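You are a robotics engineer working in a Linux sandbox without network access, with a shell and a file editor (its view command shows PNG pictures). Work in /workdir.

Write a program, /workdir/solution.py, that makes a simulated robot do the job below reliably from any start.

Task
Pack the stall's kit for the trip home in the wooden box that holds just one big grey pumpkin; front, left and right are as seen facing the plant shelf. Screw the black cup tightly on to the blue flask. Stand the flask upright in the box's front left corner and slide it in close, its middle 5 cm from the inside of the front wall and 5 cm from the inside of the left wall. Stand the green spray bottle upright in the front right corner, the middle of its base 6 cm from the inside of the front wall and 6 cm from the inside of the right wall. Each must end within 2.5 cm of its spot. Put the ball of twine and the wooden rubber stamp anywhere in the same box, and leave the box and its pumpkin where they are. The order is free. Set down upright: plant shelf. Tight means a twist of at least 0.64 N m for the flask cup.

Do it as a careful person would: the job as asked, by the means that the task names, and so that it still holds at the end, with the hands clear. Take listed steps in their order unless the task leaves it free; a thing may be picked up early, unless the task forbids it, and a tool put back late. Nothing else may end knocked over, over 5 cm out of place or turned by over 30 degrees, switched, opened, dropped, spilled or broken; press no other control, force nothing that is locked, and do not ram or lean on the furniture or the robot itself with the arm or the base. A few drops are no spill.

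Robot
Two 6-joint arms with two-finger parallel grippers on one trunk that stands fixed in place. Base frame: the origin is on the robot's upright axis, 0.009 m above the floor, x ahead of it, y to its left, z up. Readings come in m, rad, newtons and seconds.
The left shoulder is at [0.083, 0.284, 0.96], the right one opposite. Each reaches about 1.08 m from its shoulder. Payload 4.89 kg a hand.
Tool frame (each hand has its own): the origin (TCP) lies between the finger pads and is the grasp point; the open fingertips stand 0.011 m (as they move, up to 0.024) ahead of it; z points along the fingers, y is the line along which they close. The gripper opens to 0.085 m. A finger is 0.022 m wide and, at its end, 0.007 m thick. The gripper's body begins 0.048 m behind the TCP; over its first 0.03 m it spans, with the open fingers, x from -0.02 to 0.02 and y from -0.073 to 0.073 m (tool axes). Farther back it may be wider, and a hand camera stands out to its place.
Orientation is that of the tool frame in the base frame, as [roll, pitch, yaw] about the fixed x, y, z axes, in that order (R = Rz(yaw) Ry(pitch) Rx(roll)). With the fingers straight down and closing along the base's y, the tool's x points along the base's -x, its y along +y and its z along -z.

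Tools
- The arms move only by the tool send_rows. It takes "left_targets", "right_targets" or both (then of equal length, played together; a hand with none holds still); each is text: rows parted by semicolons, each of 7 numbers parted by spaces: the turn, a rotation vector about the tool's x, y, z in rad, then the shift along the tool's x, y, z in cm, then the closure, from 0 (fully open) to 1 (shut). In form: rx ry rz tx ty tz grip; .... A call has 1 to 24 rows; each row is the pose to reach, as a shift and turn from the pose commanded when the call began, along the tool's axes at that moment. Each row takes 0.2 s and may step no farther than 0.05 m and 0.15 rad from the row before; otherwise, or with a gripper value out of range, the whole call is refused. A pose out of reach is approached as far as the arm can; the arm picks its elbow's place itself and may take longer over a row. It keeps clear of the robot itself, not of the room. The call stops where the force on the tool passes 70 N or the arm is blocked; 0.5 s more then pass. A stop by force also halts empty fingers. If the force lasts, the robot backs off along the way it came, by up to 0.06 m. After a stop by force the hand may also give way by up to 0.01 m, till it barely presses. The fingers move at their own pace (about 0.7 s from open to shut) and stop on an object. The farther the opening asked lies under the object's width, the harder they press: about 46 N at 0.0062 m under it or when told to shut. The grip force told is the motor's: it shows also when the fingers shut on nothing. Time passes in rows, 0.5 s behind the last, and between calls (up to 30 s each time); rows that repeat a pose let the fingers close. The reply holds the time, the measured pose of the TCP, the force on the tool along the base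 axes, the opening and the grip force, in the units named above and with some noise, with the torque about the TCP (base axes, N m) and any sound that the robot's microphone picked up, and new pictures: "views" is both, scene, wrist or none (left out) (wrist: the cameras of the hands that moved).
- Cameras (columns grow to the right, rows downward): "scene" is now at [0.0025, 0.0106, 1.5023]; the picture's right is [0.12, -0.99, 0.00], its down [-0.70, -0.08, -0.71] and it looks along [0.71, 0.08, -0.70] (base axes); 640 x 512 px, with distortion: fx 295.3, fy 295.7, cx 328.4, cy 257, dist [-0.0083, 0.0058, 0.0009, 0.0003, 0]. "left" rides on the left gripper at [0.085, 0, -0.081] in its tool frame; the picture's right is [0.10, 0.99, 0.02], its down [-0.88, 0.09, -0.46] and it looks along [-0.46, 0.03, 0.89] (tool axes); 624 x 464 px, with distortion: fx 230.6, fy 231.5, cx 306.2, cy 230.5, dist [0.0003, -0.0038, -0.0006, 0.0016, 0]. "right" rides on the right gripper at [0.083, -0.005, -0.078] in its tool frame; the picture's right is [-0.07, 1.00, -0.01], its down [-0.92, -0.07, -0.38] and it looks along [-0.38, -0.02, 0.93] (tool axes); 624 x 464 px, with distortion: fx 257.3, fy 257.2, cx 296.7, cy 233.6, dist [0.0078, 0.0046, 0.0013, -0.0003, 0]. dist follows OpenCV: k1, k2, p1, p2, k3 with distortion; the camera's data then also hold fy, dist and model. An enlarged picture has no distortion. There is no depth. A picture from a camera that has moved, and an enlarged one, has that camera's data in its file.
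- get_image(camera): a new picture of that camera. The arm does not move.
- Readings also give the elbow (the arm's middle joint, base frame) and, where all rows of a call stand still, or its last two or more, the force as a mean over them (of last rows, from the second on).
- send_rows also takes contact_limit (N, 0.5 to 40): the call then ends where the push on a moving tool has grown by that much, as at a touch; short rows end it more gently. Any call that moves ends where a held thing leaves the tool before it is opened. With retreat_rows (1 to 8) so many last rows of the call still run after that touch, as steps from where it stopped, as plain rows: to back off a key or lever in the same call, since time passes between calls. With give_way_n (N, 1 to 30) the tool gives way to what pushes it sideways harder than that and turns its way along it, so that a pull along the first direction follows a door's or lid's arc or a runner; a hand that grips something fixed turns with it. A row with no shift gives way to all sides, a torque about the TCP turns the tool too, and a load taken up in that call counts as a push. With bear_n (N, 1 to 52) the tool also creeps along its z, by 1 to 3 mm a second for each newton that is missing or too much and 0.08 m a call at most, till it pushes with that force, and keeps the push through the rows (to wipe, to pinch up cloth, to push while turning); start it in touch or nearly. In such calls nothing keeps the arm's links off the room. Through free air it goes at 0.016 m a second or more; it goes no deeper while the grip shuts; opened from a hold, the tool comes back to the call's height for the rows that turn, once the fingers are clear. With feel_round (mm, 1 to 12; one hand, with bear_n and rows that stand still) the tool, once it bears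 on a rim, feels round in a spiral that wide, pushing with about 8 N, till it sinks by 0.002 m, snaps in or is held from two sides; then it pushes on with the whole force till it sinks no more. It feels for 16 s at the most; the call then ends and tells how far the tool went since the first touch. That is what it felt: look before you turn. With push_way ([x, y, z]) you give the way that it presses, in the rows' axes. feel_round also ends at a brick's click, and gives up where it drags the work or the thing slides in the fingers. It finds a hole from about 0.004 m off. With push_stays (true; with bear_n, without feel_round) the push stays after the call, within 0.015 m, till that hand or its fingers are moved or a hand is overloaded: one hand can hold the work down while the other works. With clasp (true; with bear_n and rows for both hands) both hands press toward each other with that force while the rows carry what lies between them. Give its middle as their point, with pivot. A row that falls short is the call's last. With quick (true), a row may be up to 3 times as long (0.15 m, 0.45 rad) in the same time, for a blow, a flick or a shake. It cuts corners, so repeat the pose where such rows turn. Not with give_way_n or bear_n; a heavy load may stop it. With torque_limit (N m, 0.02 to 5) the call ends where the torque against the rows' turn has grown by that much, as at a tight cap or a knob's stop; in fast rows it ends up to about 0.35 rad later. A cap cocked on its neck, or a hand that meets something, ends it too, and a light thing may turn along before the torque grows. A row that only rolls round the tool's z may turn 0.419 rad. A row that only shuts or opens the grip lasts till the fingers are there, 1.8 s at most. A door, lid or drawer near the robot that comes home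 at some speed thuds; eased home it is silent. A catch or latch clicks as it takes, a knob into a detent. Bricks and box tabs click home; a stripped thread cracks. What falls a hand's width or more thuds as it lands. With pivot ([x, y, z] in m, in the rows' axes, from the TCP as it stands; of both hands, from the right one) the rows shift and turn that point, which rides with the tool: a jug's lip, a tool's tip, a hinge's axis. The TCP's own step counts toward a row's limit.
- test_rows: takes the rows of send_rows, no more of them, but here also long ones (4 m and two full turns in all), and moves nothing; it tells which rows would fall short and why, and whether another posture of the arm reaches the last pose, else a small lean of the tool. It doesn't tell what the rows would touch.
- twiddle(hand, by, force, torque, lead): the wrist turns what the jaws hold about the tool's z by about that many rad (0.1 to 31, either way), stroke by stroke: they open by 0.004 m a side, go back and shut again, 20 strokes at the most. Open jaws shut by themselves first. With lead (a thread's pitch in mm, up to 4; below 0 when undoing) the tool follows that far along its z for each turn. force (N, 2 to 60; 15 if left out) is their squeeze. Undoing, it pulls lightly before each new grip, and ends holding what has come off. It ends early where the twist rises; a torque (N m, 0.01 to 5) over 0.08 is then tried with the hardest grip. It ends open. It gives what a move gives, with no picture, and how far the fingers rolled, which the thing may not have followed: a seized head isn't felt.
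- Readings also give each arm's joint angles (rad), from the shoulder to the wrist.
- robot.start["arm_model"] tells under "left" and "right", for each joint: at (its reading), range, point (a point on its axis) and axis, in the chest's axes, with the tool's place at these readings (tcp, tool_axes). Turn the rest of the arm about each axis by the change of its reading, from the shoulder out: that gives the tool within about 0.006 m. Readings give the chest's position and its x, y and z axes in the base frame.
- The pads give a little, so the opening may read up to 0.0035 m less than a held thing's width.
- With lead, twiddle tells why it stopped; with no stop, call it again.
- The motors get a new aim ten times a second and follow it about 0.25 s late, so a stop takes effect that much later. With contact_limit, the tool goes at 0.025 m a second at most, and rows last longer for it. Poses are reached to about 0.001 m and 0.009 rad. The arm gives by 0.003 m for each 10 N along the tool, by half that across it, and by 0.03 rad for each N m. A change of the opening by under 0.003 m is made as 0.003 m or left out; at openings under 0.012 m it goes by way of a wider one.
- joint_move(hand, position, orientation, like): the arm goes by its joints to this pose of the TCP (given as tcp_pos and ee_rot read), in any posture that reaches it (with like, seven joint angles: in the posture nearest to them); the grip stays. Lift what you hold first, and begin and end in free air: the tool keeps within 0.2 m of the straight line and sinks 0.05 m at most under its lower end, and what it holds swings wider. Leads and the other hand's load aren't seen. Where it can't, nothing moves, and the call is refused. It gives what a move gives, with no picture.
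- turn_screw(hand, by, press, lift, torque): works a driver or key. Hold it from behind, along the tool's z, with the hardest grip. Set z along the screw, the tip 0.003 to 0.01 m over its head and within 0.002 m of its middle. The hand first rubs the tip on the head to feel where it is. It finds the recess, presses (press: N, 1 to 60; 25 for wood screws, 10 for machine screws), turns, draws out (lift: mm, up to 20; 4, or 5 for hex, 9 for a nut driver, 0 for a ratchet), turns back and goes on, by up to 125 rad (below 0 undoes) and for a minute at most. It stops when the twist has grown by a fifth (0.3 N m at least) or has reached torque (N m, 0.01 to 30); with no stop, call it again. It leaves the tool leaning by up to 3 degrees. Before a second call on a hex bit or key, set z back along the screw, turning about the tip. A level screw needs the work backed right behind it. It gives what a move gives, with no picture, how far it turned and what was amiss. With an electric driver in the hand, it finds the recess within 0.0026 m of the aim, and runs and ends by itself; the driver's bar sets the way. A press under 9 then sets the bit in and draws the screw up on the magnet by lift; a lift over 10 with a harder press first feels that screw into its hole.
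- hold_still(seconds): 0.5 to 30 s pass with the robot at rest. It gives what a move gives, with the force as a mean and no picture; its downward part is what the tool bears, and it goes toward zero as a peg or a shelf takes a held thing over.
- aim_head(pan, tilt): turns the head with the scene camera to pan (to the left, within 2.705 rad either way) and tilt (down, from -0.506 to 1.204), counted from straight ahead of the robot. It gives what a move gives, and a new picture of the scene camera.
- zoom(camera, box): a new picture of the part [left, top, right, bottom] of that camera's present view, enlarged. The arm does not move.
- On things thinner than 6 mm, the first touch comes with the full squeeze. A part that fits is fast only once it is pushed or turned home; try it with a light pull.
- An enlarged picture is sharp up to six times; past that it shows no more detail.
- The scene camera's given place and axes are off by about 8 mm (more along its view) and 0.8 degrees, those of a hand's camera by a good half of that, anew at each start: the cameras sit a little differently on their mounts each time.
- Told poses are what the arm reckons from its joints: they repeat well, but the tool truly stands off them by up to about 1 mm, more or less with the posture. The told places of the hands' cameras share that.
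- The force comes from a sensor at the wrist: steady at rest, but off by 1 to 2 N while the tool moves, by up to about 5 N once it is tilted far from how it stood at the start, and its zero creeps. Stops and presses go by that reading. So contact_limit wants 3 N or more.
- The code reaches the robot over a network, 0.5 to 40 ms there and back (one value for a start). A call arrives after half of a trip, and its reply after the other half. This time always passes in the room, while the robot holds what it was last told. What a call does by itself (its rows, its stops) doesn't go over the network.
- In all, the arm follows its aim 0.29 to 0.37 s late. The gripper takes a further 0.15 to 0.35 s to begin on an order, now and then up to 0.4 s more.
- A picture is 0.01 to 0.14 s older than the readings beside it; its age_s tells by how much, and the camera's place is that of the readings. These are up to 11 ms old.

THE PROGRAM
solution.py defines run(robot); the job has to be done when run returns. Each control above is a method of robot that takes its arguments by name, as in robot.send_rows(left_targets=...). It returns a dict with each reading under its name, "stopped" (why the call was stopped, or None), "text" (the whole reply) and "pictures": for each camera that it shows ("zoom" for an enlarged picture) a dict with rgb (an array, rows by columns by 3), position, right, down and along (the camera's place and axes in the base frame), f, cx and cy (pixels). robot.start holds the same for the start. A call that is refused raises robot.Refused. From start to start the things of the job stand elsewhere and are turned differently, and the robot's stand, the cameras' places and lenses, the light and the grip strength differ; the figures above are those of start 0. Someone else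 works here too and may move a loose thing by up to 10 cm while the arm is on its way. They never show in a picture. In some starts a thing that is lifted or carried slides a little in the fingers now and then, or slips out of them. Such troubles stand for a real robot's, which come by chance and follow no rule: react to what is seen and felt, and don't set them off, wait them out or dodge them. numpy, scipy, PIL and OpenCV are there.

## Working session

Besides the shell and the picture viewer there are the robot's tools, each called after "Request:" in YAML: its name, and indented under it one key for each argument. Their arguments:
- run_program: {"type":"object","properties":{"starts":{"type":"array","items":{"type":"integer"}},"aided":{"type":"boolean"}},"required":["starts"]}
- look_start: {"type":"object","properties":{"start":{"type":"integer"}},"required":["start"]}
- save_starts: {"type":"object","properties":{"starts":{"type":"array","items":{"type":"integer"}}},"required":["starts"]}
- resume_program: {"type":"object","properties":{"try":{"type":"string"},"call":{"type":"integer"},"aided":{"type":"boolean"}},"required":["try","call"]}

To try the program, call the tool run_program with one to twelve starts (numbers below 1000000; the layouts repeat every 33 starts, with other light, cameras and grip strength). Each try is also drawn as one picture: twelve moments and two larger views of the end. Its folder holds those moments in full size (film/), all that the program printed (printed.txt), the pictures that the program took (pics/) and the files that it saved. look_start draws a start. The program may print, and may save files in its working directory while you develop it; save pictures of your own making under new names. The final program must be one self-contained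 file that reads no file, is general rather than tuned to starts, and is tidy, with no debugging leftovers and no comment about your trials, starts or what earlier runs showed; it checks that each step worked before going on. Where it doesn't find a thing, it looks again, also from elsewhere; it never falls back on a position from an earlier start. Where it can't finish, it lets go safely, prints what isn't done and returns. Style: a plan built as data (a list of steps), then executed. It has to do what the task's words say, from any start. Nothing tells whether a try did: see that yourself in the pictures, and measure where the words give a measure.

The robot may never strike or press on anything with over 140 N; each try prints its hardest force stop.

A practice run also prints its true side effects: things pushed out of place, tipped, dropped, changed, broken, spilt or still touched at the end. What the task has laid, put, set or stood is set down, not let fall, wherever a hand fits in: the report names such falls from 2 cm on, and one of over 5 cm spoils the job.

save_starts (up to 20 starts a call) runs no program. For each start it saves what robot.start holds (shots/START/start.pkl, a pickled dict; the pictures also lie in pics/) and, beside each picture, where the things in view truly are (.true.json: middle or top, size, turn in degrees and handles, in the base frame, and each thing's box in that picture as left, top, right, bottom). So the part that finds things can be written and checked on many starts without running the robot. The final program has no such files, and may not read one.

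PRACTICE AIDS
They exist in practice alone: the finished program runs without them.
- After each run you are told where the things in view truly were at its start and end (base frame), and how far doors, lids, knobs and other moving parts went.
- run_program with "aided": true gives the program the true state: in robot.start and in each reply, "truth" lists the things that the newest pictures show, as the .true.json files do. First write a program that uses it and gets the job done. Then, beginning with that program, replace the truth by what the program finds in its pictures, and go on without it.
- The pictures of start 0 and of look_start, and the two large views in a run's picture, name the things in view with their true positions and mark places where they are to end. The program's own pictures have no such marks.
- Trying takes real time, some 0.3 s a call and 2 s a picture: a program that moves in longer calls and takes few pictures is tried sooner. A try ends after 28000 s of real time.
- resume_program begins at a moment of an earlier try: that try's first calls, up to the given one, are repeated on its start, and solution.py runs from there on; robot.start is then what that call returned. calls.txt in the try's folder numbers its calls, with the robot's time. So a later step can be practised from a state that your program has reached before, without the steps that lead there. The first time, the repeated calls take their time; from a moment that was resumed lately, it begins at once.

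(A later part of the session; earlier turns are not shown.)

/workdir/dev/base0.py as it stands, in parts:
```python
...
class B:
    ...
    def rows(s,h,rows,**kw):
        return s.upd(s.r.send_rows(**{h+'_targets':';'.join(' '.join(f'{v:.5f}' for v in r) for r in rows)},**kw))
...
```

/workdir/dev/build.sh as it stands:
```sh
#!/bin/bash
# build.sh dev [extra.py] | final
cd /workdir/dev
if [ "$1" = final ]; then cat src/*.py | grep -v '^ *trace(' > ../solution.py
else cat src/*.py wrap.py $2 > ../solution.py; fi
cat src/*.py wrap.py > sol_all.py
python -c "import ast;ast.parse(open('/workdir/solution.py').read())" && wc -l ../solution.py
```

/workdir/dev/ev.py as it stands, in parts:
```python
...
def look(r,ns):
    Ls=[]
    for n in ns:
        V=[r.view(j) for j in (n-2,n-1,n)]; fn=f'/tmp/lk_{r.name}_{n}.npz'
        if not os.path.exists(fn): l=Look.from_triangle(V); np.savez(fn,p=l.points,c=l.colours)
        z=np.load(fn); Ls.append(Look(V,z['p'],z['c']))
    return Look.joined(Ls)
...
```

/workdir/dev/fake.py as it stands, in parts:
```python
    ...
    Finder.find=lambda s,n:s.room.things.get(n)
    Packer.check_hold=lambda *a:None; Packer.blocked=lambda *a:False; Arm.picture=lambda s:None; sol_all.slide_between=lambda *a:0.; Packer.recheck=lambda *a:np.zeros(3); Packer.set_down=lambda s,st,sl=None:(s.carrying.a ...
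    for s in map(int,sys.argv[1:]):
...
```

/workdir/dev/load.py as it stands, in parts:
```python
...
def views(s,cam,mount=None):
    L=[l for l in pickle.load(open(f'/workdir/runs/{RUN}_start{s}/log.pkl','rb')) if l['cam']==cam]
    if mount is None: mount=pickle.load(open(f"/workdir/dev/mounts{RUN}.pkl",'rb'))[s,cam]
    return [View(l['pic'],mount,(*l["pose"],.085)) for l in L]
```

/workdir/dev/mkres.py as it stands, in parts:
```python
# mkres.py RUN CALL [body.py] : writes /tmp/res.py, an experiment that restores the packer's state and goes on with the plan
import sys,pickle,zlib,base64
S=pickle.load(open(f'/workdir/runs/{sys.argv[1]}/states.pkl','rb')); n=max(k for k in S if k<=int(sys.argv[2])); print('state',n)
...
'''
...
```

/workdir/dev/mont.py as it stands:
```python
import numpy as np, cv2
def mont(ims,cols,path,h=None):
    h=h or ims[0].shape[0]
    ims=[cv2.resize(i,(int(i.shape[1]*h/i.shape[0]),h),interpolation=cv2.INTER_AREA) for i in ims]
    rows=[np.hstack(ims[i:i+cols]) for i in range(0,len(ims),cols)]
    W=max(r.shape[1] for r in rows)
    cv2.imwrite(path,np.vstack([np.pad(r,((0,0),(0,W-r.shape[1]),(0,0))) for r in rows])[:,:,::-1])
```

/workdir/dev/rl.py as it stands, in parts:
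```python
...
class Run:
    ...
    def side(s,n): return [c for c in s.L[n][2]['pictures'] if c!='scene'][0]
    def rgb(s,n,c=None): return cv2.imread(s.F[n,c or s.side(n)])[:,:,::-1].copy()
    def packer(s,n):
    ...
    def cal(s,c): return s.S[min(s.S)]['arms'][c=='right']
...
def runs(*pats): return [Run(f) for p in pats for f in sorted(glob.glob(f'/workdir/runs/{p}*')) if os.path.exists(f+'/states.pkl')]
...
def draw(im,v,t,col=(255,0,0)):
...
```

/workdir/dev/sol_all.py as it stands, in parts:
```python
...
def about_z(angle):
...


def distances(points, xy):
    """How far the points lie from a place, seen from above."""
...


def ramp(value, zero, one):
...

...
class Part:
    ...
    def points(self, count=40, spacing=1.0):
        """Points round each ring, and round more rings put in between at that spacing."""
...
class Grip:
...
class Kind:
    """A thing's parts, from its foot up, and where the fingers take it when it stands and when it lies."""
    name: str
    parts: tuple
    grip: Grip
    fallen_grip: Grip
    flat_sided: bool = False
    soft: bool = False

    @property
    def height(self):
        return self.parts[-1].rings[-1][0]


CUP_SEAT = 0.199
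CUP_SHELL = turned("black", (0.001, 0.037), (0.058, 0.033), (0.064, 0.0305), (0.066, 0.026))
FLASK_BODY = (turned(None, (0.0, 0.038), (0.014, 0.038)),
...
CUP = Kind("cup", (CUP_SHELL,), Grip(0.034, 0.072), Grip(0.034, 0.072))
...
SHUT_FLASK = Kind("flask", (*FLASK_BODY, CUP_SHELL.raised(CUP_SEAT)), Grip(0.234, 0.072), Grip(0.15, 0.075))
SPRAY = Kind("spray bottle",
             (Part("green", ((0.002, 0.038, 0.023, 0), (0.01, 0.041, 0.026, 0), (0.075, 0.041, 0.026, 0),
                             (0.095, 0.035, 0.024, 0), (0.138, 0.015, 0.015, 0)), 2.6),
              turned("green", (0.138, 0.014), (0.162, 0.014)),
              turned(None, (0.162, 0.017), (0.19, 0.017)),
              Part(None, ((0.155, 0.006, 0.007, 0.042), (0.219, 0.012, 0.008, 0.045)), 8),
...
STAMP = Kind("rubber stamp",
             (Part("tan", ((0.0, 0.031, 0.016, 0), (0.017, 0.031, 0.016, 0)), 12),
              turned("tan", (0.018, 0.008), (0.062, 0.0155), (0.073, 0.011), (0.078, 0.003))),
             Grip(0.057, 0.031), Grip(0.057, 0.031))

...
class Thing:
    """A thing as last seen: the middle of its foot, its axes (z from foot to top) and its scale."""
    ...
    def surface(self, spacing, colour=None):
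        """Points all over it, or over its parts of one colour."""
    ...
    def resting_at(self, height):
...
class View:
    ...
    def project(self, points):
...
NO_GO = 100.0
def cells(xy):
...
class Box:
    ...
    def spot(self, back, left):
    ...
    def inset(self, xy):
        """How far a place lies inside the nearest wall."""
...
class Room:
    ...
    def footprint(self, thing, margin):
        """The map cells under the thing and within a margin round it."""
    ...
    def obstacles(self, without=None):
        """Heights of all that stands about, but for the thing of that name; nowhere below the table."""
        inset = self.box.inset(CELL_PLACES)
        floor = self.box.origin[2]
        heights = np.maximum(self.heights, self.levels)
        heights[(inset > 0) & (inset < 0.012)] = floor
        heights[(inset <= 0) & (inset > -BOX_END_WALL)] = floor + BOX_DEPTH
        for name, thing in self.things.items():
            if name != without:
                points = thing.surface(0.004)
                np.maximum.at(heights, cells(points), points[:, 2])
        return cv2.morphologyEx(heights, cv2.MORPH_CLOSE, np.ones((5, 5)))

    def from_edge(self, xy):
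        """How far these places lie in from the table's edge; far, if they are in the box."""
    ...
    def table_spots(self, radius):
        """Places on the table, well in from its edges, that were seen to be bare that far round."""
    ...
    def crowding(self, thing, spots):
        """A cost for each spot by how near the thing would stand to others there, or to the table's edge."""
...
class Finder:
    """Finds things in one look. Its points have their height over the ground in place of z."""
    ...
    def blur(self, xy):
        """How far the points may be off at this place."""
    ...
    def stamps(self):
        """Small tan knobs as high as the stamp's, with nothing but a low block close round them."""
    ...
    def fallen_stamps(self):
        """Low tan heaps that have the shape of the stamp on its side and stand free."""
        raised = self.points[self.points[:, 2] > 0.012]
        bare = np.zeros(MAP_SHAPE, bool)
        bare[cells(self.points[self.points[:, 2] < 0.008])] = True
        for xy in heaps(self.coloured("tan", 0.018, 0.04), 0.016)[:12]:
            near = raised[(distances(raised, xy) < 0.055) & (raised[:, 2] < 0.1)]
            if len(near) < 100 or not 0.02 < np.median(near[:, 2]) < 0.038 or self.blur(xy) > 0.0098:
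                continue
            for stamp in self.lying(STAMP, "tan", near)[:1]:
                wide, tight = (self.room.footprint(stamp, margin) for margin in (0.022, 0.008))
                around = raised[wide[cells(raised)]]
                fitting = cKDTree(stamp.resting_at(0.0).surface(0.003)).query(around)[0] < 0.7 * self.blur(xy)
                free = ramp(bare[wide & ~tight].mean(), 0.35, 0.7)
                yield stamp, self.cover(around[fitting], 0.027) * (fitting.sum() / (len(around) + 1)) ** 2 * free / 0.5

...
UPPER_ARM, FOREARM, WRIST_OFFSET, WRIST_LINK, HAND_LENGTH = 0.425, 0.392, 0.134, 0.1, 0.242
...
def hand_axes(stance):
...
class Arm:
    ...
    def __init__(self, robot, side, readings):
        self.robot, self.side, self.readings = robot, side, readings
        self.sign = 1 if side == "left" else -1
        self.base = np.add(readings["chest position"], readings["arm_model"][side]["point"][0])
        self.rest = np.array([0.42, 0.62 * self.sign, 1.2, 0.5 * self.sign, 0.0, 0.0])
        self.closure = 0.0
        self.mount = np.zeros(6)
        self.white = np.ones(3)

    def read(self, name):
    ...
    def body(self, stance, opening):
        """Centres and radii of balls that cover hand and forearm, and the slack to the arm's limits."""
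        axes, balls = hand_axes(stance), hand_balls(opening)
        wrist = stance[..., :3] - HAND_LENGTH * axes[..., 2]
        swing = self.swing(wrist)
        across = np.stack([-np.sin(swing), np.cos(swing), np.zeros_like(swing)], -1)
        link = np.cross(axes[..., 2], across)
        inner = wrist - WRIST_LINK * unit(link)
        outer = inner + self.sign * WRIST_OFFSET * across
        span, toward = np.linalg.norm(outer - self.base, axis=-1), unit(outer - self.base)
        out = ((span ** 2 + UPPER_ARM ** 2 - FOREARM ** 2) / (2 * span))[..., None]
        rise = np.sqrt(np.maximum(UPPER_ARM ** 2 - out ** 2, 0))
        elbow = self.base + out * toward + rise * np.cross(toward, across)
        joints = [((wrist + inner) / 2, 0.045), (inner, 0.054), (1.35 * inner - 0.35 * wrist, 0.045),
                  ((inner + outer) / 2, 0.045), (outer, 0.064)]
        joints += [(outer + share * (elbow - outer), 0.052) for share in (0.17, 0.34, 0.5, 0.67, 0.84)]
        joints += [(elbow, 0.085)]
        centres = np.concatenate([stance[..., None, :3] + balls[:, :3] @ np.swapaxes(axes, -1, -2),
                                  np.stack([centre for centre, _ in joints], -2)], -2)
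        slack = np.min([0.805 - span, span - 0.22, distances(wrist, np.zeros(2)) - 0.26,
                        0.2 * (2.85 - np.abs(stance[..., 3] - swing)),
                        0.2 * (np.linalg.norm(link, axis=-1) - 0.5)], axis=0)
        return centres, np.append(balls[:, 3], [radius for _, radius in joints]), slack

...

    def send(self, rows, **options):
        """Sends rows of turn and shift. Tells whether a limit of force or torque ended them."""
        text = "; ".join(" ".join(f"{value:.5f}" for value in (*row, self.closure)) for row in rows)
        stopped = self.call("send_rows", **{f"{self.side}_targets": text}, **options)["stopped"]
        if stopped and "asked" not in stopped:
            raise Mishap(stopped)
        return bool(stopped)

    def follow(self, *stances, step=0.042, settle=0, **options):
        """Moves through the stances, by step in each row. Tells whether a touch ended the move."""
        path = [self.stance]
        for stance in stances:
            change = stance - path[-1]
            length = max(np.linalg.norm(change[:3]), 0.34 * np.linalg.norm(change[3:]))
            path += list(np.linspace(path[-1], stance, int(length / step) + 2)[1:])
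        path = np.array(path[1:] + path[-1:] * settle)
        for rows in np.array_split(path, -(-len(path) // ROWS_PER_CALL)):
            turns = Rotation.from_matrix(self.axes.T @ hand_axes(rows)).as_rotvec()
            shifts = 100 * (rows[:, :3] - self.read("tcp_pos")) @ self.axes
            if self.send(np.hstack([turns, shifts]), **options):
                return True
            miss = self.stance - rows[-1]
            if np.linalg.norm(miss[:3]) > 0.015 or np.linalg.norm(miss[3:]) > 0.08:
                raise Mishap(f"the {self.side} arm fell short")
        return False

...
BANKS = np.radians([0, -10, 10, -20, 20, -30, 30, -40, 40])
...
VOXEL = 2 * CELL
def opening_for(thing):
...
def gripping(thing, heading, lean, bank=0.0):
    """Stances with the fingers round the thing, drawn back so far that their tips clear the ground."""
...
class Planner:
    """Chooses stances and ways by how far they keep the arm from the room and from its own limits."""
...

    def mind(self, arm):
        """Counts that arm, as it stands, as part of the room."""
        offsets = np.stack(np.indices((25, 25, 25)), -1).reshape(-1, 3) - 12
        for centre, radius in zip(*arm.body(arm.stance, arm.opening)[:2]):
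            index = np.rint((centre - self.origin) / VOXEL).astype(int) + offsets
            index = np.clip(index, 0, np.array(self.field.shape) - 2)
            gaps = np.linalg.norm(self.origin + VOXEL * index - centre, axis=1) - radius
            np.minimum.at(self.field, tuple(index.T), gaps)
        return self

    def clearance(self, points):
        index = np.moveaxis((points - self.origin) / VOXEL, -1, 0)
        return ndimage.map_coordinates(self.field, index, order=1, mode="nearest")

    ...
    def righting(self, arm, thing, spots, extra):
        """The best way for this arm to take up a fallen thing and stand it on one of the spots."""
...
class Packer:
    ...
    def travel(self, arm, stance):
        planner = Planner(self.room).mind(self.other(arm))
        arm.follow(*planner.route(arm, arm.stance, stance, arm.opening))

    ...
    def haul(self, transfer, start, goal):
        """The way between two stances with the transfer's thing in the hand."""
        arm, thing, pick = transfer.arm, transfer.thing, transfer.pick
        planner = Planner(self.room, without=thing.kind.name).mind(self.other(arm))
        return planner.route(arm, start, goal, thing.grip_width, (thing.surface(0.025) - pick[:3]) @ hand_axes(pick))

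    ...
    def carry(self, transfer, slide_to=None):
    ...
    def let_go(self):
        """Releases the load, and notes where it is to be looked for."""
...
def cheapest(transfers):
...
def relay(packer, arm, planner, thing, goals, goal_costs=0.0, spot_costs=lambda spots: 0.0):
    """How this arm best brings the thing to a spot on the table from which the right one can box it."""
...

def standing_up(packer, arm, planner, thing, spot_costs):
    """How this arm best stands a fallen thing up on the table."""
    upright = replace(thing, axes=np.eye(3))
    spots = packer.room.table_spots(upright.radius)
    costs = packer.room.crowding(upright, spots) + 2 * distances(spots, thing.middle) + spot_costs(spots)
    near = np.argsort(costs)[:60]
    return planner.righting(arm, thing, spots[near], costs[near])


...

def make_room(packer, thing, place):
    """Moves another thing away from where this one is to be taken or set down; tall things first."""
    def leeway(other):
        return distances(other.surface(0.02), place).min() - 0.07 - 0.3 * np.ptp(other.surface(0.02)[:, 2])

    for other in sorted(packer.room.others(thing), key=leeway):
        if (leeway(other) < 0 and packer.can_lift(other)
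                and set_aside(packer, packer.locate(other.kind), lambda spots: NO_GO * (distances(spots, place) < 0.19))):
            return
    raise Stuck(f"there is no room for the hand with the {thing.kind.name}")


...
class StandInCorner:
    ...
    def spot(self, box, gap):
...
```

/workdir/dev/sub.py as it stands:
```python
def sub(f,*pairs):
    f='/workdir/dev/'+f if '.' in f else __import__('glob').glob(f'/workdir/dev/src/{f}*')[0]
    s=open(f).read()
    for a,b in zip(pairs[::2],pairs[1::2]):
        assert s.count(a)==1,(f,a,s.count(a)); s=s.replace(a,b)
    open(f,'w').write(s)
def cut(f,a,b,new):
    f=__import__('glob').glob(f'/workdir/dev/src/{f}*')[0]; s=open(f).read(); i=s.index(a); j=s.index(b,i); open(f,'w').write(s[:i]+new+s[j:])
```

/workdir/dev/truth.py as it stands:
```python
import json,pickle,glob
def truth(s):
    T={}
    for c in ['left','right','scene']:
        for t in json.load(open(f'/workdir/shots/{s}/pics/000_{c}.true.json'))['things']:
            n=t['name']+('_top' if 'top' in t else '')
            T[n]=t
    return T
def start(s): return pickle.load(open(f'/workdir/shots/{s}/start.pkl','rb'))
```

```bash
cd /workdir/dev; cat > e.py <<'E'
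from sub import *
cut('70','    def mind','    def clearance','''    def mind(self, arm, stance):
        """Counts that arm, in that stance, as part of the room."""
        for centre, radius in zip(*arm.body(stance, arm.opening)[:2]):
            middle = (centre - self.origin) / VOXEL
            window = tuple(map(slice, *np.clip([middle - 22, middle + 23], 0, np.array(self.field.shape) - 1).astype(int)))
            gaps = VOXEL * np.sqrt(sum((index - at) ** 2 for index, at in zip(np.ogrid[window], middle))) - radius
            self.field[window] = np.minimum(self.field[window], gaps)
        return self

''')
sub('60','''        joints += [(elbow, 0.085)]
''','''        shoulder = self.base - self.sign * WRIST_OFFSET * across
        joints += [(elbow, 0.085), (shoulder + (elbow - self.base) / 2, 0.08), (shoulder, 0.1)]
''','''        self.closure = 0.0
''','''        self.closure = 0.0
        self.missed_aim = None
''','''    def send(self, rows, **options):
        """Sends rows of turn and shift. Tells whether a limit of force or torque ended them."""
''','''    def send(self, rows, **options):
        """Sends rows of turn and shift. Tells whether a limit of force or torque ended them."""
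        place, axes = self.aim
''','''        if stopped and "asked" not in stopped:''','''        place, axes = place + axes @ rows[-1][3:] / 100, axes @ Rotation.from_rotvec(rows[-1][:3]).as_matrix()
        self.missed_aim = (place, axes) if "out of reach" in self.readings["text"] and not stopped else None
        if stopped and "asked" not in stopped:''','''            turns = Rotation.from_matrix(self.axes.T @ hand_axes(rows)).as_rotvec()
            shifts = 100 * (rows[:, :3] - self.read("tcp_pos")) @ self.axes
''','''            place, axes = self.aim
            turns = Rotation.from_matrix(axes.T @ hand_axes(rows)).as_rotvec()
            shifts = 100 * (rows[:, :3] - place) @ axes
''','''    @property
    def stance(self):''','''    @property
    def aim(self):
        """The place and axes from which rows are counted: the hand's own, unless it fell short of its last row."""
        return self.missed_aim or (self.read("tcp_pos"), self.axes)

    @property
    def stance(self):''')
sub('80','''        planner = Planner(self.room).mind(self.other(arm))
''','''        planner = Planner(self.room).mind(self.other(arm), self.other(arm).stance)
''','.name).mind(self.other(arm))','.name).mind(self.other(arm), self.other(arm).stance)')
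cut('90','def standing_up','def make_room','''def setting_aside(packer, arm, thing, spot_costs):
    """How this arm best brings the thing to a free spot on the table, standing it up if it has to stand."""
    room, other = packer.room, packer.other(arm)
    planner = Planner(room, without=thing.kind.name).mind(other, other.rest)
    if thing.upright or thing.kind is STAMP:
        return relay(packer, arm, planner, thing, room.box.spot(0.15, 0.0)[None], spot_costs=spot_costs)
    upright = replace(thing, axes=np.eye(3))
    spots = room.table_spots(upright.radius)
    costs = room.crowding(upright, spots) + 2 * distances(spots, thing.middle) + spot_costs(spots)
    near = np.argsort(costs)[:60]
    return planner.righting(arm, thing, spots[near], costs[near])


def set_aside(packer, thing, spot_costs=lambda spots: 0.0):
    """Sets the thing aside with the arm that does so best. Tells whether there was a way."""
    transfer = cheapest(setting_aside(packer, arm, thing, spot_costs) for arm in packer.arms)
    if transfer.cost < NO_GO:
        packer.carry(transfer)
    return transfer.cost < NO_GO


''')
E
python e.py; ./build.sh dev /tmp/res.py; python fake.py 0 7 > /tmp/o1.txt 2>&1 & python fake.py 18 22 >/tmp/o2.txt 2>&1; wait; cat /tmp/o1.txt /tmp/o2.txt; python - <<'E'
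import pickle
L=pickle.load(open('/workdir/runs/015_start3/log.pkl','rb'))
for n in range(20,27): print(L[n][1]['right_targets'].split(';')[-1], L[n][2]['right_tcp_pos'], L[n][2]['text'].split('\n')[0][:150])
print([k for k in L[20][2] if k not in L[19][2]])
E
```

```text
1889 ../solution.py
Not done: stand the flask in the front left corner (it took too many tries).
Not done: put the ball of twine in the box (it took too many tries).
Not done: put the rubber stamp in the box (it took too many tries).
Not done: stand the spray bottle in the front right corner (it took too many tries).
== 0 l:cup1.2 r:flask0.7 r:flask0.7 r:flask0.7 r:flask0.7 r:flask0.7 r:flask0.7 r:flask0.7 r:flask0.7 r:flask0.7 r:twine1.9 r:twine2.0 r:twine2.0 r:twine2.0 r:twine2.0 r:twine2.0 r:twine2.0 r:twine2.0 r:twine2.0 l:stamp2.6 r:stamp1.7 r:stamp1.7 r:stamp1.7 r:stamp1.7 r:stamp1.7 r:stamp1.7 r:stamp1.7 r:stamp1.7 l:bottle2.4 r:bottle1.1 r:bottle0.9 r:bottle0.9 r:bottle0.9 r:bottle0.9 r:bottle0.9 r:bottle0.
Not done: stand the flask in the front left corner (it took too many tries).
Not done: put the ball of twine in the box (it took too many tries).
Not done: put the rubber stamp in the box (it took too many tries).
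Not done: stand the spray bottle in the front right corner (it took too many tries).
== 7 l:cup1.1 r:flask0.7 r:flask0.7 r:flask0.7 r:flask0.7 r:flask0.7 r:flask0.7 r:flask0.7 r:flask0.7 r:flask0.7 l:twine4.0 r:twine2.0 r:twine2.0 r:twine2.0 r:twine2.0 r:twine2.0 r:twine2.0 r:twine2.0 r:twine2.0 r:stamp2.0 r:stamp1.5 r:stamp1.5 r:stamp1.5 r:stamp1.5 r:stamp1.5 r:stamp1.5 r:stamp1.5 r:stamp1.5 l:bottle2.5 r:bottle1.1 r:bottle0.9 r:bottle0.9 r:bottle0.9 r:bottle0.9 r:bottle0.9 r:bottle0.
Not done: stand the flask in the front left corner (there is no room for the hand with the flask).
Not done: put the ball of twine in the box (it took too many tries).
Not done: put the rubber stamp in the box (it took too many tries).
Not done: stand the spray bottle in the front right corner (it took too many tries).
== 18 l:cup1.1 r:flask1.0 r:flask1.0 r:flask1.0 r:flask1.0 r:flask1.0 r:flask1.0 r:flask1.0 r:flask1.0 r:flask1.0 l:twine4.7 r:twine2.9 r:twine2.9 r:twine2.9 r:twine2.9 r:twine2.9 r:twine2.9 r:twine2.9 r:twine2.9 r:stamp2.0 r:stamp1.7 r:stamp1.7 r:stamp1.7 r:stamp1.7 r:stamp1.7 r:stamp1.7 r:stamp1.7 r:stamp1.7 l:bottle2.8 r:bottle1.1 r:bottle0.9 r:bottle0.9 r:bottle0.9 r:bottle0.9 r:bottle0.9 r:bottle0.
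Not done: stand the flask in the front left corner (it took too many tries).
Not done: put the ball of twine in the box (it took too many tries).
Not done: put the rubber stamp in the box (it took too many tries).
Not done: stand the spray bottle in the front right corner (it took too many tries).
== 22 l:cup1.1 l:flask1.3 r:flask0.7 r:flask0.7 r:flask0.7 r:flask0.7 r:flask0.7 r:flask0.7 r:flask0.7 r:flask0.7 r:twine2.1 r:twine2.1 r:twine2.1 r:twine2.1 r:twine2.1 r:twine2.1 r:twine2.1 r:twine2.1 r:twine2.1 r:stamp4.1 r:stamp2.0 r:stamp2.0 r:stamp2.0 r:stamp2.0 r:stamp2.0 r:stamp2.0 r:stamp2.0 r:stamp2.0 l:bottle2.6 r:bottle1.1 r:bottle0.9 r:bottle0.9 r:bottle0.9 r:bottle0.9 r:bottle0.9 r:bottle0.
 0.02649 -0.26140 -0.05948 23.15004 16.91235 -3.51339 1.00000 [0.5235, 0.3739, 1.0061] time: 823.7
 -0.01741 -0.00337 -0.00354 4.07906 0.07198 1.09631 1.00000 [0.5234, 0.374, 1.0061] time: 824.5
 -0.00000 -0.00000 -0.00000 7.01806 0.00252 1.58262 1.00000 [0.5234, 0.374, 1.0061] time: 825.5
 0.00000 0.00000 0.00000 0.00000 0.00000 0.00000 0.29412 [0.5237, 0.3744, 1.0052] time: 827.1
 0.00165 0.00004 -0.00418 -0.07966 -0.01714 -8.55766 0.29412 [0.5237, 0.3744, 1.0052] time: 827.9
 -0.00894 1.14904 -0.01499 -7.00942 -14.49073 -6.33670 0.29412 [0.521, 0.3714, 1.0178] time: 829.0
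 -0.01175 1.14920 -0.02483 -5.94512 -14.27410 -5.62761 0.29412 [0.5204, 0.3705, 1.0232] time: 830.2
['right hand out of reach, approached as far as the arm can']
```

```bash
cd /workdir/dev; cat > e.py <<'E'
from sub import *
sub('60','(shoulder, 0.1)','(shoulder, 0.085)','''        self.missed_aim = None
''','','''ended them."""
        place, axes = self.aim
''','''ended them."""
''','''        place, axes = place + axes @ rows[-1][3:] / 100, axes @ Rotation.from_rotvec(rows[-1][:3]).as_matrix()
        self.missed_aim = (place, axes) if "out of reach" in self.readings["text"] and not stopped else None
''','','''            place, axes = self.aim
            turns = Rotation.from_matrix(axes.T @ hand_axes(rows)).as_rotvec()
            shifts = 100 * (rows[:, :3] - place) @ axes
''','''            turns = Rotation.from_matrix(self.axes.T @ hand_axes(rows)).as_rotvec()
            shifts = 100 * (rows[:, :3] - self.read("tcp_pos")) @ self.axes
''','cover hand and forearm','cover hand and arm')
cut('60','    @property\n    def aim','    @property\n    def stance','')
sub('fake.py','s.let_go()) and None','s.unsettled.clear(),s.let_go()) and None','[:400]','[:200]')
E
python e.py; ./build.sh dev /tmp/res.py; python fake.py 0 7 > /tmp/o1.txt 2>&1 & python fake.py 18 22 >/tmp/o2.txt 2>&1; wait; cat /tmp/o1.txt /tmp/o2.txt
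```

```text
1879 ../solution.py
== 0 l:cup0.4 r:flask0.0 r:twine1.2 l:stamp1.1 r:stamp1.0 l:bottle0.9 r:bottle0.4
== 7 l:cup0.4 r:flask0.0 l:twine2.6 r:twine1.3 r:stamp1.3 l:bottle1.0 r:bottle0.3
== 18 l:cup0.3 r:flask0.3 l:twine3.2 r:twine2.1 r:stamp1.2 l:bottle1.3 r:bottle0.4
== 22 l:cup0.3 l:flask0.6 r:twine1.3 r:stamp3.4 l:bottle1.2 r:bottle0.3
```

Request:
resume_program:
  try: "013_start3"
  call: 309
  aided: true

```text
start 3: the program ran to its end; ended at 1369 s after 267 calls; force stops 0; side effects: none; picture: runs/016_start3/film.png
truly, at the start (base frame, m): flask cup middle [0.51, 0.273, 0.79], turned -90.0 degrees; vacuum flask middle [0.517, 0.138, 0.883], turned -10.0 degrees; left wooden box top [0.887, -0.241, 0.726], turned -90.0 degrees; plant mister middle [0.47, 0.469, 0.869], turned -90.0 degrees; twine ball middle [0.723, 0.137, 0.793], turned 62.0 degrees; left wooden box middle [0.889, -0.241, 0.784], turned -90.0 degrees; rubber stamp middle [0.635, 0.227, 0.796], turned 169.0 degrees; plant mister trigger middle [0.47, 0.499, 0.937], turned to -0.0 degrees (shut 0.0, open 20.0)
truly, at the end (base frame, m): flask cup middle [0.701, -0.136, 0.958], turned -96.0 degrees; vacuum flask middle [0.701, -0.136, 0.852], turned -15.0 degrees; left wooden box top [0.887, -0.241, 0.726], turned -90.0 degrees; plant mister middle [0.715, -0.343, 0.838], turned 121.0 degrees; twine ball middle [0.806, -0.302, 0.763], turned 26.0 degrees; left wooden box middle [0.889, -0.241, 0.784], turned -90.0 degrees; rubber stamp middle [0.628, 0.121, 0.772], turned 178.0 degrees
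truly, parts that move: plant mister trigger turns from 0 (shut) to 20 (open) degrees: -0 at the start, -0 to -0 on the way, -0 at the end
Not done: put the rubber stamp in the box (the rubber stamp is not where it was).
```

```bash
cd /workdir/dev; python summ.py 016 | cut -c1-330 | head -14
```

```text
== 016_start3 flask [ 4. -0.] spray [ 4.1 -0.6]
   |8 r:bottle c17.9 l-16 err[-7.6  5.1] dz-3 slid[20 27 30 31 31 32] tilt3 |29 r:flask c0.0 l0 dz-1 |57 r:stamp c4.0 l-15 NOTclose[62]
   MISHAP[62] the rubber stamp is not where it was
   |66 r:stamp c4.0 l-15 NOTclose[71]
   MISHAP[71] the rubber stamp is not where it was
   |75 r:stamp c4.0 l-15 dz41 slid[ 0 17 17 18] tilt34
   MISHAP[88] the rubber stamp did not come to rest where it should
   |98 r:stamp c4.0 l-15 NOTclose[103]
   MISHAP[103] the rubber stamp is not where it was
   |107 r:stamp c4.0 l-15 NOTclose[112]
   MISHAP[112] the rubber stamp is not where it was
   |116 r:stamp c4.0 l-15 NOTclose[121]
   MISHAP[121] the rubber stamp is not where it was
   |125 r:stamp c4.0 l-15 NOTclose[130]
```

```bash
cd /workdir/dev; cat > t1.py <<'E'
from rl import *
from ev import look
r=Run('016_start3'); ims=[]
for n in (57,62,80,103):
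    p=r.packer(n); l=look(r,[n]); F=Finder(p.room,l,r.cal(r.side(n))[1]); c=np.array(r.TT[n]['rubber stamp']['centre']); v=l.views[0]; im=v.rgb.copy()
    C=[(t,s) for t,s in F.stamps() if distances(t.middle,c)<.03]; print(n,[(round(s,2),t.upright) for t,s in C],F.blur(c[:2]))
    for t,s in C: draw(im,v,t)
    q=v.project(c)[0]; a=cv2.resize(cv2.getRectSubPix(im,(220,220),tuple(map(float,q))),(280,280))
    P=F.points[np.abs(F.points[:,:2]-c[:2]).max(1)<.069]; P=P[np.argsort(P[:,2])]; b=np.zeros((70,70),np.uint8); i,j=((c[:2]-P[:,:2])/.002+35).astype(int).T; b[i,j]=np.clip(P[:,2]/.05*215+40,1,255)
    ims.append(np.vstack([a[:,:,::-1],cv2.resize(cv2.applyColorMap(b,cv2.COLORMAP_TURBO),(280,280),interpolation=0)]))
cv2.imwrite('/tmp/a.png',np.hstack(ims))
E
python t1.py
```

```text
57 [(np.float64(1.37), np.False_)] 0.008556842190113727
62 [(np.float64(0.35), np.False_)] 0.004155932198331992
80 [(np.float64(0.81), np.False_)] 0.004159285518577876
103 [(np.float64(0.04), np.False_)] 0.004158445090274437
```

View /tmp/a.png

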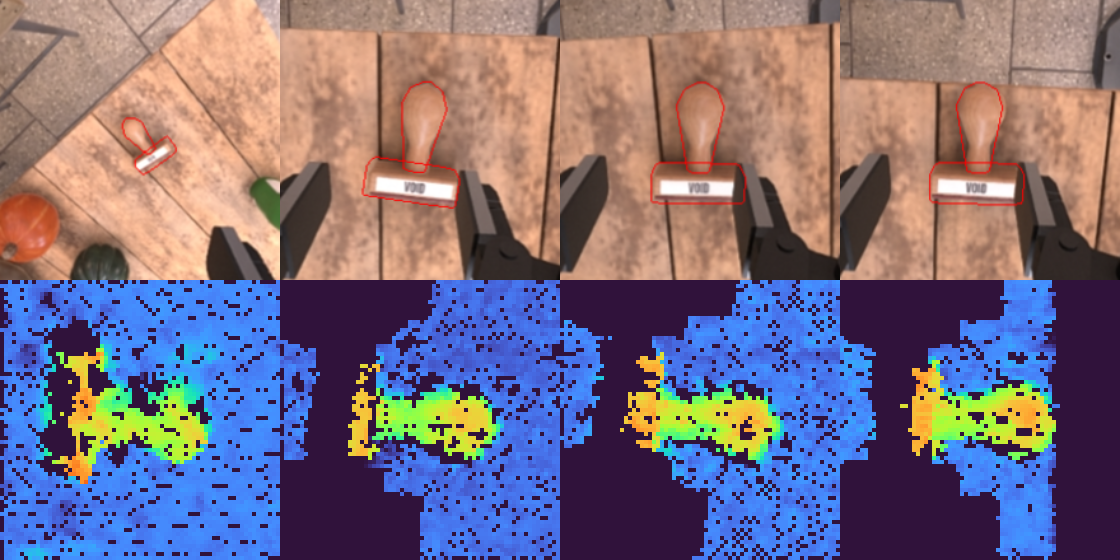

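```bash
cd /workdir/dev; cat > e.py <<'E'
from sub import *
sub('50','''                free = ramp(bare[wide & ~tight].mean(), 0.35, 0.7)
''','''                known = last is not None and distances(stamp.middle, last.middle) < 0.015
                free = 1.0 if known else ramp(bare[wide & ~tight].mean(), 0.35, 0.7)
''','''        raised = self.points[self.points[:, 2] > 0.012]
''','''        raised, last = self.points[self.points[:, 2] > 0.012], self.room.things.get(STAMP.name)
''')
sub('15','Grip(0.057, 0.031), Grip(0.057, 0.031)','Grip(0.057, 0.031), Grip(0.012, 0.06)')
E
python e.py; python t1.py; python -c "
from rl import *
print({tuple(r.TT[-1]['rubber stamp']['size']) for r in runs('009','011')})"; python mkres.py 016_start3 53; ./build.sh dev /tmp/res.py
```

```text
57 [(np.float64(1.37), np.False_)] 0.008556842190113727
62 [(np.float64(0.47), np.False_)] 0.004155932198331992
80 [(np.float64(1.04), np.False_)] 0.004159285518577876
103 [(np.float64(0.85), np.False_)] 0.004158445090274437
{(0.062, 0.032, 0.078)}
state 53
1880 ../solution.py
```

Request:
resume_program:
  try: "016_start3"
  call: 362
  aided: true

```text
start 3: the program ran to its end; ended at 1475 s after 233 calls; force stops 0; side effects: mister tipped; mister was dropped, not set down; picture: runs/017_start3/film.png
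truly, at the start (base frame, m): flask cup middle [0.51, 0.273, 0.79], turned -90.0 degrees; vacuum flask middle [0.517, 0.138, 0.883], turned -10.0 degrees; left wooden box top [0.887, -0.241, 0.726], turned -90.0 degrees; plant mister middle [0.47, 0.469, 0.869], turned -90.0 degrees; twine ball middle [0.723, 0.137, 0.793], turned 62.0 degrees; left wooden box middle [0.889, -0.241, 0.784], turned -90.0 degrees; rubber stamp middle [0.635, 0.227, 0.796], turned 169.0 degrees; plant mister trigger middle [0.47, 0.499, 0.937], turned to -0.0 degrees (shut 0.0, open 20.0)
truly, at the end (base frame, m): flask cup middle [0.451, 0.248, 0.989], turned -75.0 degrees; vacuum flask middle [0.451, 0.248, 0.883], turned 5.0 degrees; left wooden box top [0.887, -0.241, 0.726], turned -90.0 degrees; plant mister middle [0.818, -0.187, 0.748], turned 136.0 degrees; twine ball middle [0.807, -0.302, 0.763], turned 26.0 degrees; left wooden box middle [0.889, -0.241, 0.784], turned -90.0 degrees; rubber stamp middle [0.63, 0.158, 0.772], turned 174.0 degrees
truly, parts that move: plant mister trigger turns from 0 (shut) to 20 (open) degrees: -0 at the start, -0 to -0 on the way, -0 at the end; shop scale tare button slides from 0 (shut) to 2 (open) mm: -0 at the start, -0 to -0 on the way, -0 at the end; lid of the ink pad turns from 0 (shut) to 180 (open) degrees: 180 at the start, 180 to 180 on the way, 180 at the end; print key slides from 0 (shut) to 4 (open) mm: -0 at the start, -0 to -0 on the way, -0 at the end; power switch of the label printer slides from 0 (shut) to 16 (open) mm: 0 at the start, 0 to 0 on the way, 0 at the end
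Not done: stand the flask in the front left corner (there is no room for the hand with the flask).
Not done: put the rubber stamp in the box (there is no room for the hand with the rubber stamp).
Not done: stand the spray bottle in the front right corner (there is no room for the hand with the spray bottle).
```

```bash
cd /workdir/dev; python summ.py 017 | cut -c1-330 | head -14; ./build.sh dev; rm -rf /tmp/src_bak3; cp -r src /tmp/src_bak3
```

```text
== 017_start3 flask [-246.  384.] spray [105.6 154.2]
   |4 r:flask c0.0 l0 dz-1
   MISHAP[32] STUCK there is no room for the hand with the rubber stamp
   NOTfound[36] NOTfound[42] NOTfound[46] NOTfound[51] NOTfound[55] NOTfound[59] NOTfound[63] NOTfound[68] NOTfound[72] NOTfound[77] NOTfound[81] NOTfound[85] NOTfound[89] NOTfound[94] NOTfound[99] NOTfound[103] NOTfound[107] NOTfound[112] NOTfound[117] |126 r:flask c1.0 l0 dz1
   MISHAP[147] STUCK there is no room for the hand with the spray bottle
  
   MISHAP[156] STUCK there is no room for the hand with the flask
   |168 r:flask c1.1 l0
   !! [178] stopped in row 8 (right hand): the held thing left the tool; the commanded pose is now the measured one []
   MISHAP[178] stopped in row 8 (right hand): the held thing left the tool; the commanded pose is now the measured one
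   |188 r:flask c1.1 l0 dz0
   MISHAP[207] STUCK there is no room for the hand with the rubber stamp
  
   MISHAP[211] STUCK there is no room for the hand with the spray bottle
1869 ../solution.py
```

```bash
cd /workdir/dev; cat > t2.py <<'E'
from rl import *
r=Run('017_start3'); ims=[]
for n,kind in((147,SPRAY),(207,STAMP)):
    p=r.packer(n); room=p.room; t=room.things[kind.name]; print(t.grip_point,t.axes[:,2],[setting_aside(p,a,t,lambda s:0).cost for a in p.arms])
    H=room.obstacles(kind.name); im=cv2.applyColorMap(np.clip((H-room.levels)/.13*255,0,255).astype(np.uint8),cv2.COLORMAP_TURBO); f=room.footprint(t,0); im[f^ndimage.binary_erosion(f)]=255
    ims.append(cv2.resize(im[60:200,100:260][::-1,::-1],None,fx=3,fy=3,interpolation=0))
    pl=Planner(room,kind.name)
    for lean in (-.28,-.14,0,.14):
        pk=gripping(t,t.yaw,lean,BANKS[:7]); C,R,sl=p.right.body(pk,opening_for(t)); g=pl.clearance(C)-R; print(lean,(1e3*g.min(1)).round(),g.argmin(1),(1e3*sl).round(),(1e3*np.linalg.norm(pk[:,:3]-t.grip_point,axis=1)).round())
cv2.imwrite('/tmp/a.png',np.hstack(ims))
E
python t2.py
```

```text
[ 0.837 -0.158  0.748] [ 0.685  0.726 -0.065] [inf, np.float64(331.13096837470755)]
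-0.28 [ -2. -12.   6. -25.  14. -36.  13.] [16 17 16 17  8  3  8] [ 30.  48.   6.  65. -21.  67. -50.] [ 7. 12. 12. 17. 17. 22. 22.]
-0.14 [  5.  -4.  14. -14.  14. -27.  12.] [16 16 16 17  8  3  8] [ 63.  82.  39.  86.  13.  73. -16.] [ 6. 11. 11. 16. 16. 20. 20.]
0 [ 12.   4.  13.  -4.  12. -15.  11.] [16 16  8 16  8 17  8] [95. 98. 72. 91. 46. 80. 18.] [ 5. 10. 10. 14. 14. 19. 19.]
0.14 [14. 11. 14.  4. 14. -4.  7.] [ 8 16  8 16  8 16  0] [ 99. 100.  95.  96.  79.  87.  51.] [ 6. 11. 11. 16. 16. 20. 20.]
[0.63  0.186 0.773] [-0.067 -0.998  0.   ] [np.float64(2261.2409832191793), np.float64(146.84104487717366)]
-0.28 [12. 12. 12. 11. 11. 10. 10.] [ 8 13  8 13  8 13  8] [ 95.  89.  99.  73. 100.  37.  98.] [ 9. 17. 17. 25. 25. 34. 34.]
-0.14 [11. 11. 11. 10. 10.  9.  9.] [ 8 13  8 13  8 13  8] [ 99.  78. 100.  44.  98.   6.  93.] [ 8. 16. 16. 24. 24. 32. 32.]
0 [ 10.  10.  10.   9.   9.   8. -17.] [ 8 13  8 13  8 13  6] [ 82.  50.  99.  14.  94. -24.  86.] [ 7. 14. 14. 22. 22. 31. 31.]
0.14 [ 11.  11.  11.  10.  -1.   9. -38.] [ 8 13  8 13 18 13  6] [ 53.  20.  80. -16.  88. -54.  77.] [ 8. 16. 16. 24. 24. 32. 32.]
```

View /tmp/a.png

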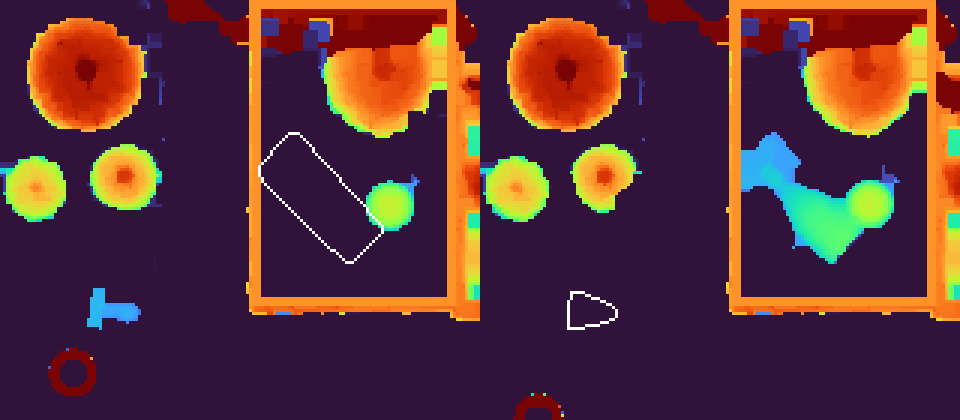

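```bash
cd /workdir/dev; cat > t_right.py <<'E'
from rl import *
# feasibility of standing up things that lie about in the box or on the table
rng=np.random.default_rng(1)
for rn in('011_start3','011_start16'):
  r=Run(rn); n=[n for n,k,s in r.ev if k=='step' and 'spray' in s][0]
  for kind,side,where in((SPRAY,-1,'box'),(SHUT_FLASK,1,'box'),(SPRAY,-1,'table'),(SHUT_FLASK,1,'table'),(CUP,1,'table')):
    p=r.packer(n); room=p.room; room.things={}; H=room.obstacles(kind.name); o=[]; t0=time.time(); sp=room.table_spots(.03); sp=sp[sp[:,1]<.5]
    while len(o)<14:
        a=rng.uniform(-np.pi,np.pi); ax=about_z(a)@Rotation.from_euler('zy',[rng.choice([-1,1])*np.pi/2,np.radians(95 if side<0 else 90)]).as_matrix()
        t=Thing(kind,room.box.spot(.08+rng.normal(0,.05),side*.08+rng.normal(0,.05)),ax).resting_at(room.box.origin[2]) if where=='box' else Thing(kind,sp[rng.integers(len(sp))],ax).resting_at(room.table); S=t.surface(.01)
        if (room.box.inset(S).min()<0 if where=='box' else room.from_edge(t.middle)<.03) or (H[cells(S)]-S[:,2]).max()>.02: continue
        o.append(min((setting_aside(p,arm,t,lambda s:0).cost,arm.side[0]) for arm in p.arms))
    print(kind.name,where,' '.join(f'{s}{c:.0f}' for c,s in sorted(o)),f'{time.time()-t0:.0f}s')
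E
python t_right.py > /tmp/o1.txt & sleep 5; python - <<'E'
from sub import *
sub('40','''        heights[(inset > 0) & (inset < 0.012)] = floor
''','''        aisle = ~np.logical_or.accumulate(self.on_table) & self.on_table.any(0) & (inset < -0.06)
        heights[aisle] = self.heights[aisle]
        heights[(inset > 0) & (inset < 0.012)] = floor
''','but for the thing of that name; nowhere below the table."""','''but for the thing of that name.

        Only the aisle in front of the table is taken to be free below the table's height.
        """''')
E
python t_right.py > /tmp/o2.txt; wait; cat /tmp/o1.txt /tmp/o2.txt
```

```text
spray bottle box r13 r14 r14 r14 r14 r14 r14 r14 r15 r15 r15 r16 r298 r486 9s
flask box r11 r11 r11 r11 r11 r12 r13 r13 r14 r15 r15 r328 linf linf 7s
spray bottle table l12 l12 l12 l12 l12 l12 l12 l12 l12 l13 l13 l13 l14 l16 12s
flask table l9 l9 l9 l9 l9 l9 l9 l9 l10 l10 l10 l11 l11 l12 9s
cup table l9 l9 l9 l9 l9 l10 l10 l10 l10 l11 l11 l12 l16 l157 13s
spray bottle box r13 r14 r15 r16 r16 r17 r18 r279 r284 r284 r297 r298 r532 linf 9s
flask box r10 r11 r11 r11 r11 r11 r11 r11 r11 r11 r11 r14 linf linf 8s
spray bottle table l12 l12 l12 l12 l12 l12 l12 l12 l12 l13 l13 l13 r13 l14 13s
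flask table l9 l9 l9 l9 l9 l9 l9 l9 l10 l10 l10 l10 l11 l11 10s
cup table l9 l9 l9 l9 l10 l10 l10 l10 l10 l10 l13 l20 l158 linf 12s
spray bottle box r13 r14 r14 r14 r14 r14 r14 r14 r15 r15 r15 r16 r136 r486 9s
flask box r11 r11 r11 r11 r11 r12 r13 r13 r13 r14 r15 r267 linf linf 7s
spray bottle table l12 l12 l12 l12 l12 l12 l12 l12 l12 l13 l13 l13 l14 l16 12s
flask table l9 l9 l9 l9 l9 l9 l9 l9 l10 l10 l10 l11 l11 l12 10s
cup table l9 l9 l9 l9 l9 l10 l10 l10 l10 l11 l11 l12 l16 l157 13s
spray bottle box r13 r14 r15 r16 r16 r17 r18 r124 r124 r127 r136 r137 r384 linf 8s
flask box r10 r11 r11 r11 r11 r11 r11 r11 r11 r11 r11 r14 linf linf 8s
spray bottle table l12 l12 l12 l12 l12 l12 l12 l12 l12 l13 l13 l13 r13 l14 13s
flask table l9 l9 l9 l9 l9 l9 l9 l9 l10 l10 l10 l10 l11 l11 10s
cup table l9 l9 l9 l9 l10 l10 l10 l10 l10 l10 l13 l20 l158 linf 11s
```

```bash
cd /workdir/dev; python - <<'E'
from sub import *
sub('90','near = np.argsort(costs)[:60]','near = np.argsort(distances(spots, thing.middle) + (costs >= NO_GO))[:200:2]')
E
sed -i "s/for kind,side,where in(\(.*\)):$/for kind,side,where in(\1)[:int((sys.argv+[9])[1])]:/" t_right.py; python t_right.py 2
```

```text
spray bottle box r13 r14 r14 r14 r14 r14 r14 r14 r15 r15 r15 r16 r20 r480 8s
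flask box r11 r11 r11 r11 r11 r12 r13 r13 r13 r14 r15 r19 linf linf 7s
spray bottle box r13 r14 r14 r14 r14 r15 r15 r15 r15 r16 r16 r16 r17 r125 9s
flask box r11 r11 r11 r11 r11 r11 r11 r11 r11 r12 r13 r149 linf linf 7s
```

```bash
cd /workdir/dev; ./build.sh dev; rm -rf /tmp/src_bak3; cp -r src /tmp/src_bak3; python fake.py 13 21; rm -rf ../runs/012_start3/pics; df -h /workdir /tmp | tail -2
```

```text
1874 ../solution.py
== 13 l:cup0.4 r:flask0.3 r:twine2.6 r:stamp1.1 l:bottle0.8 r:bottle0.4
== 21 l:cup1.7 r:flask1.1 l:twine2.6 r:twine1.4 l:stamp2.8 r:stamp2.2 r:bottle2.5
/dev/vda        252G  5.0G   77G   7% /
/dev/vda        252G  5.0G   77G   7% /
```

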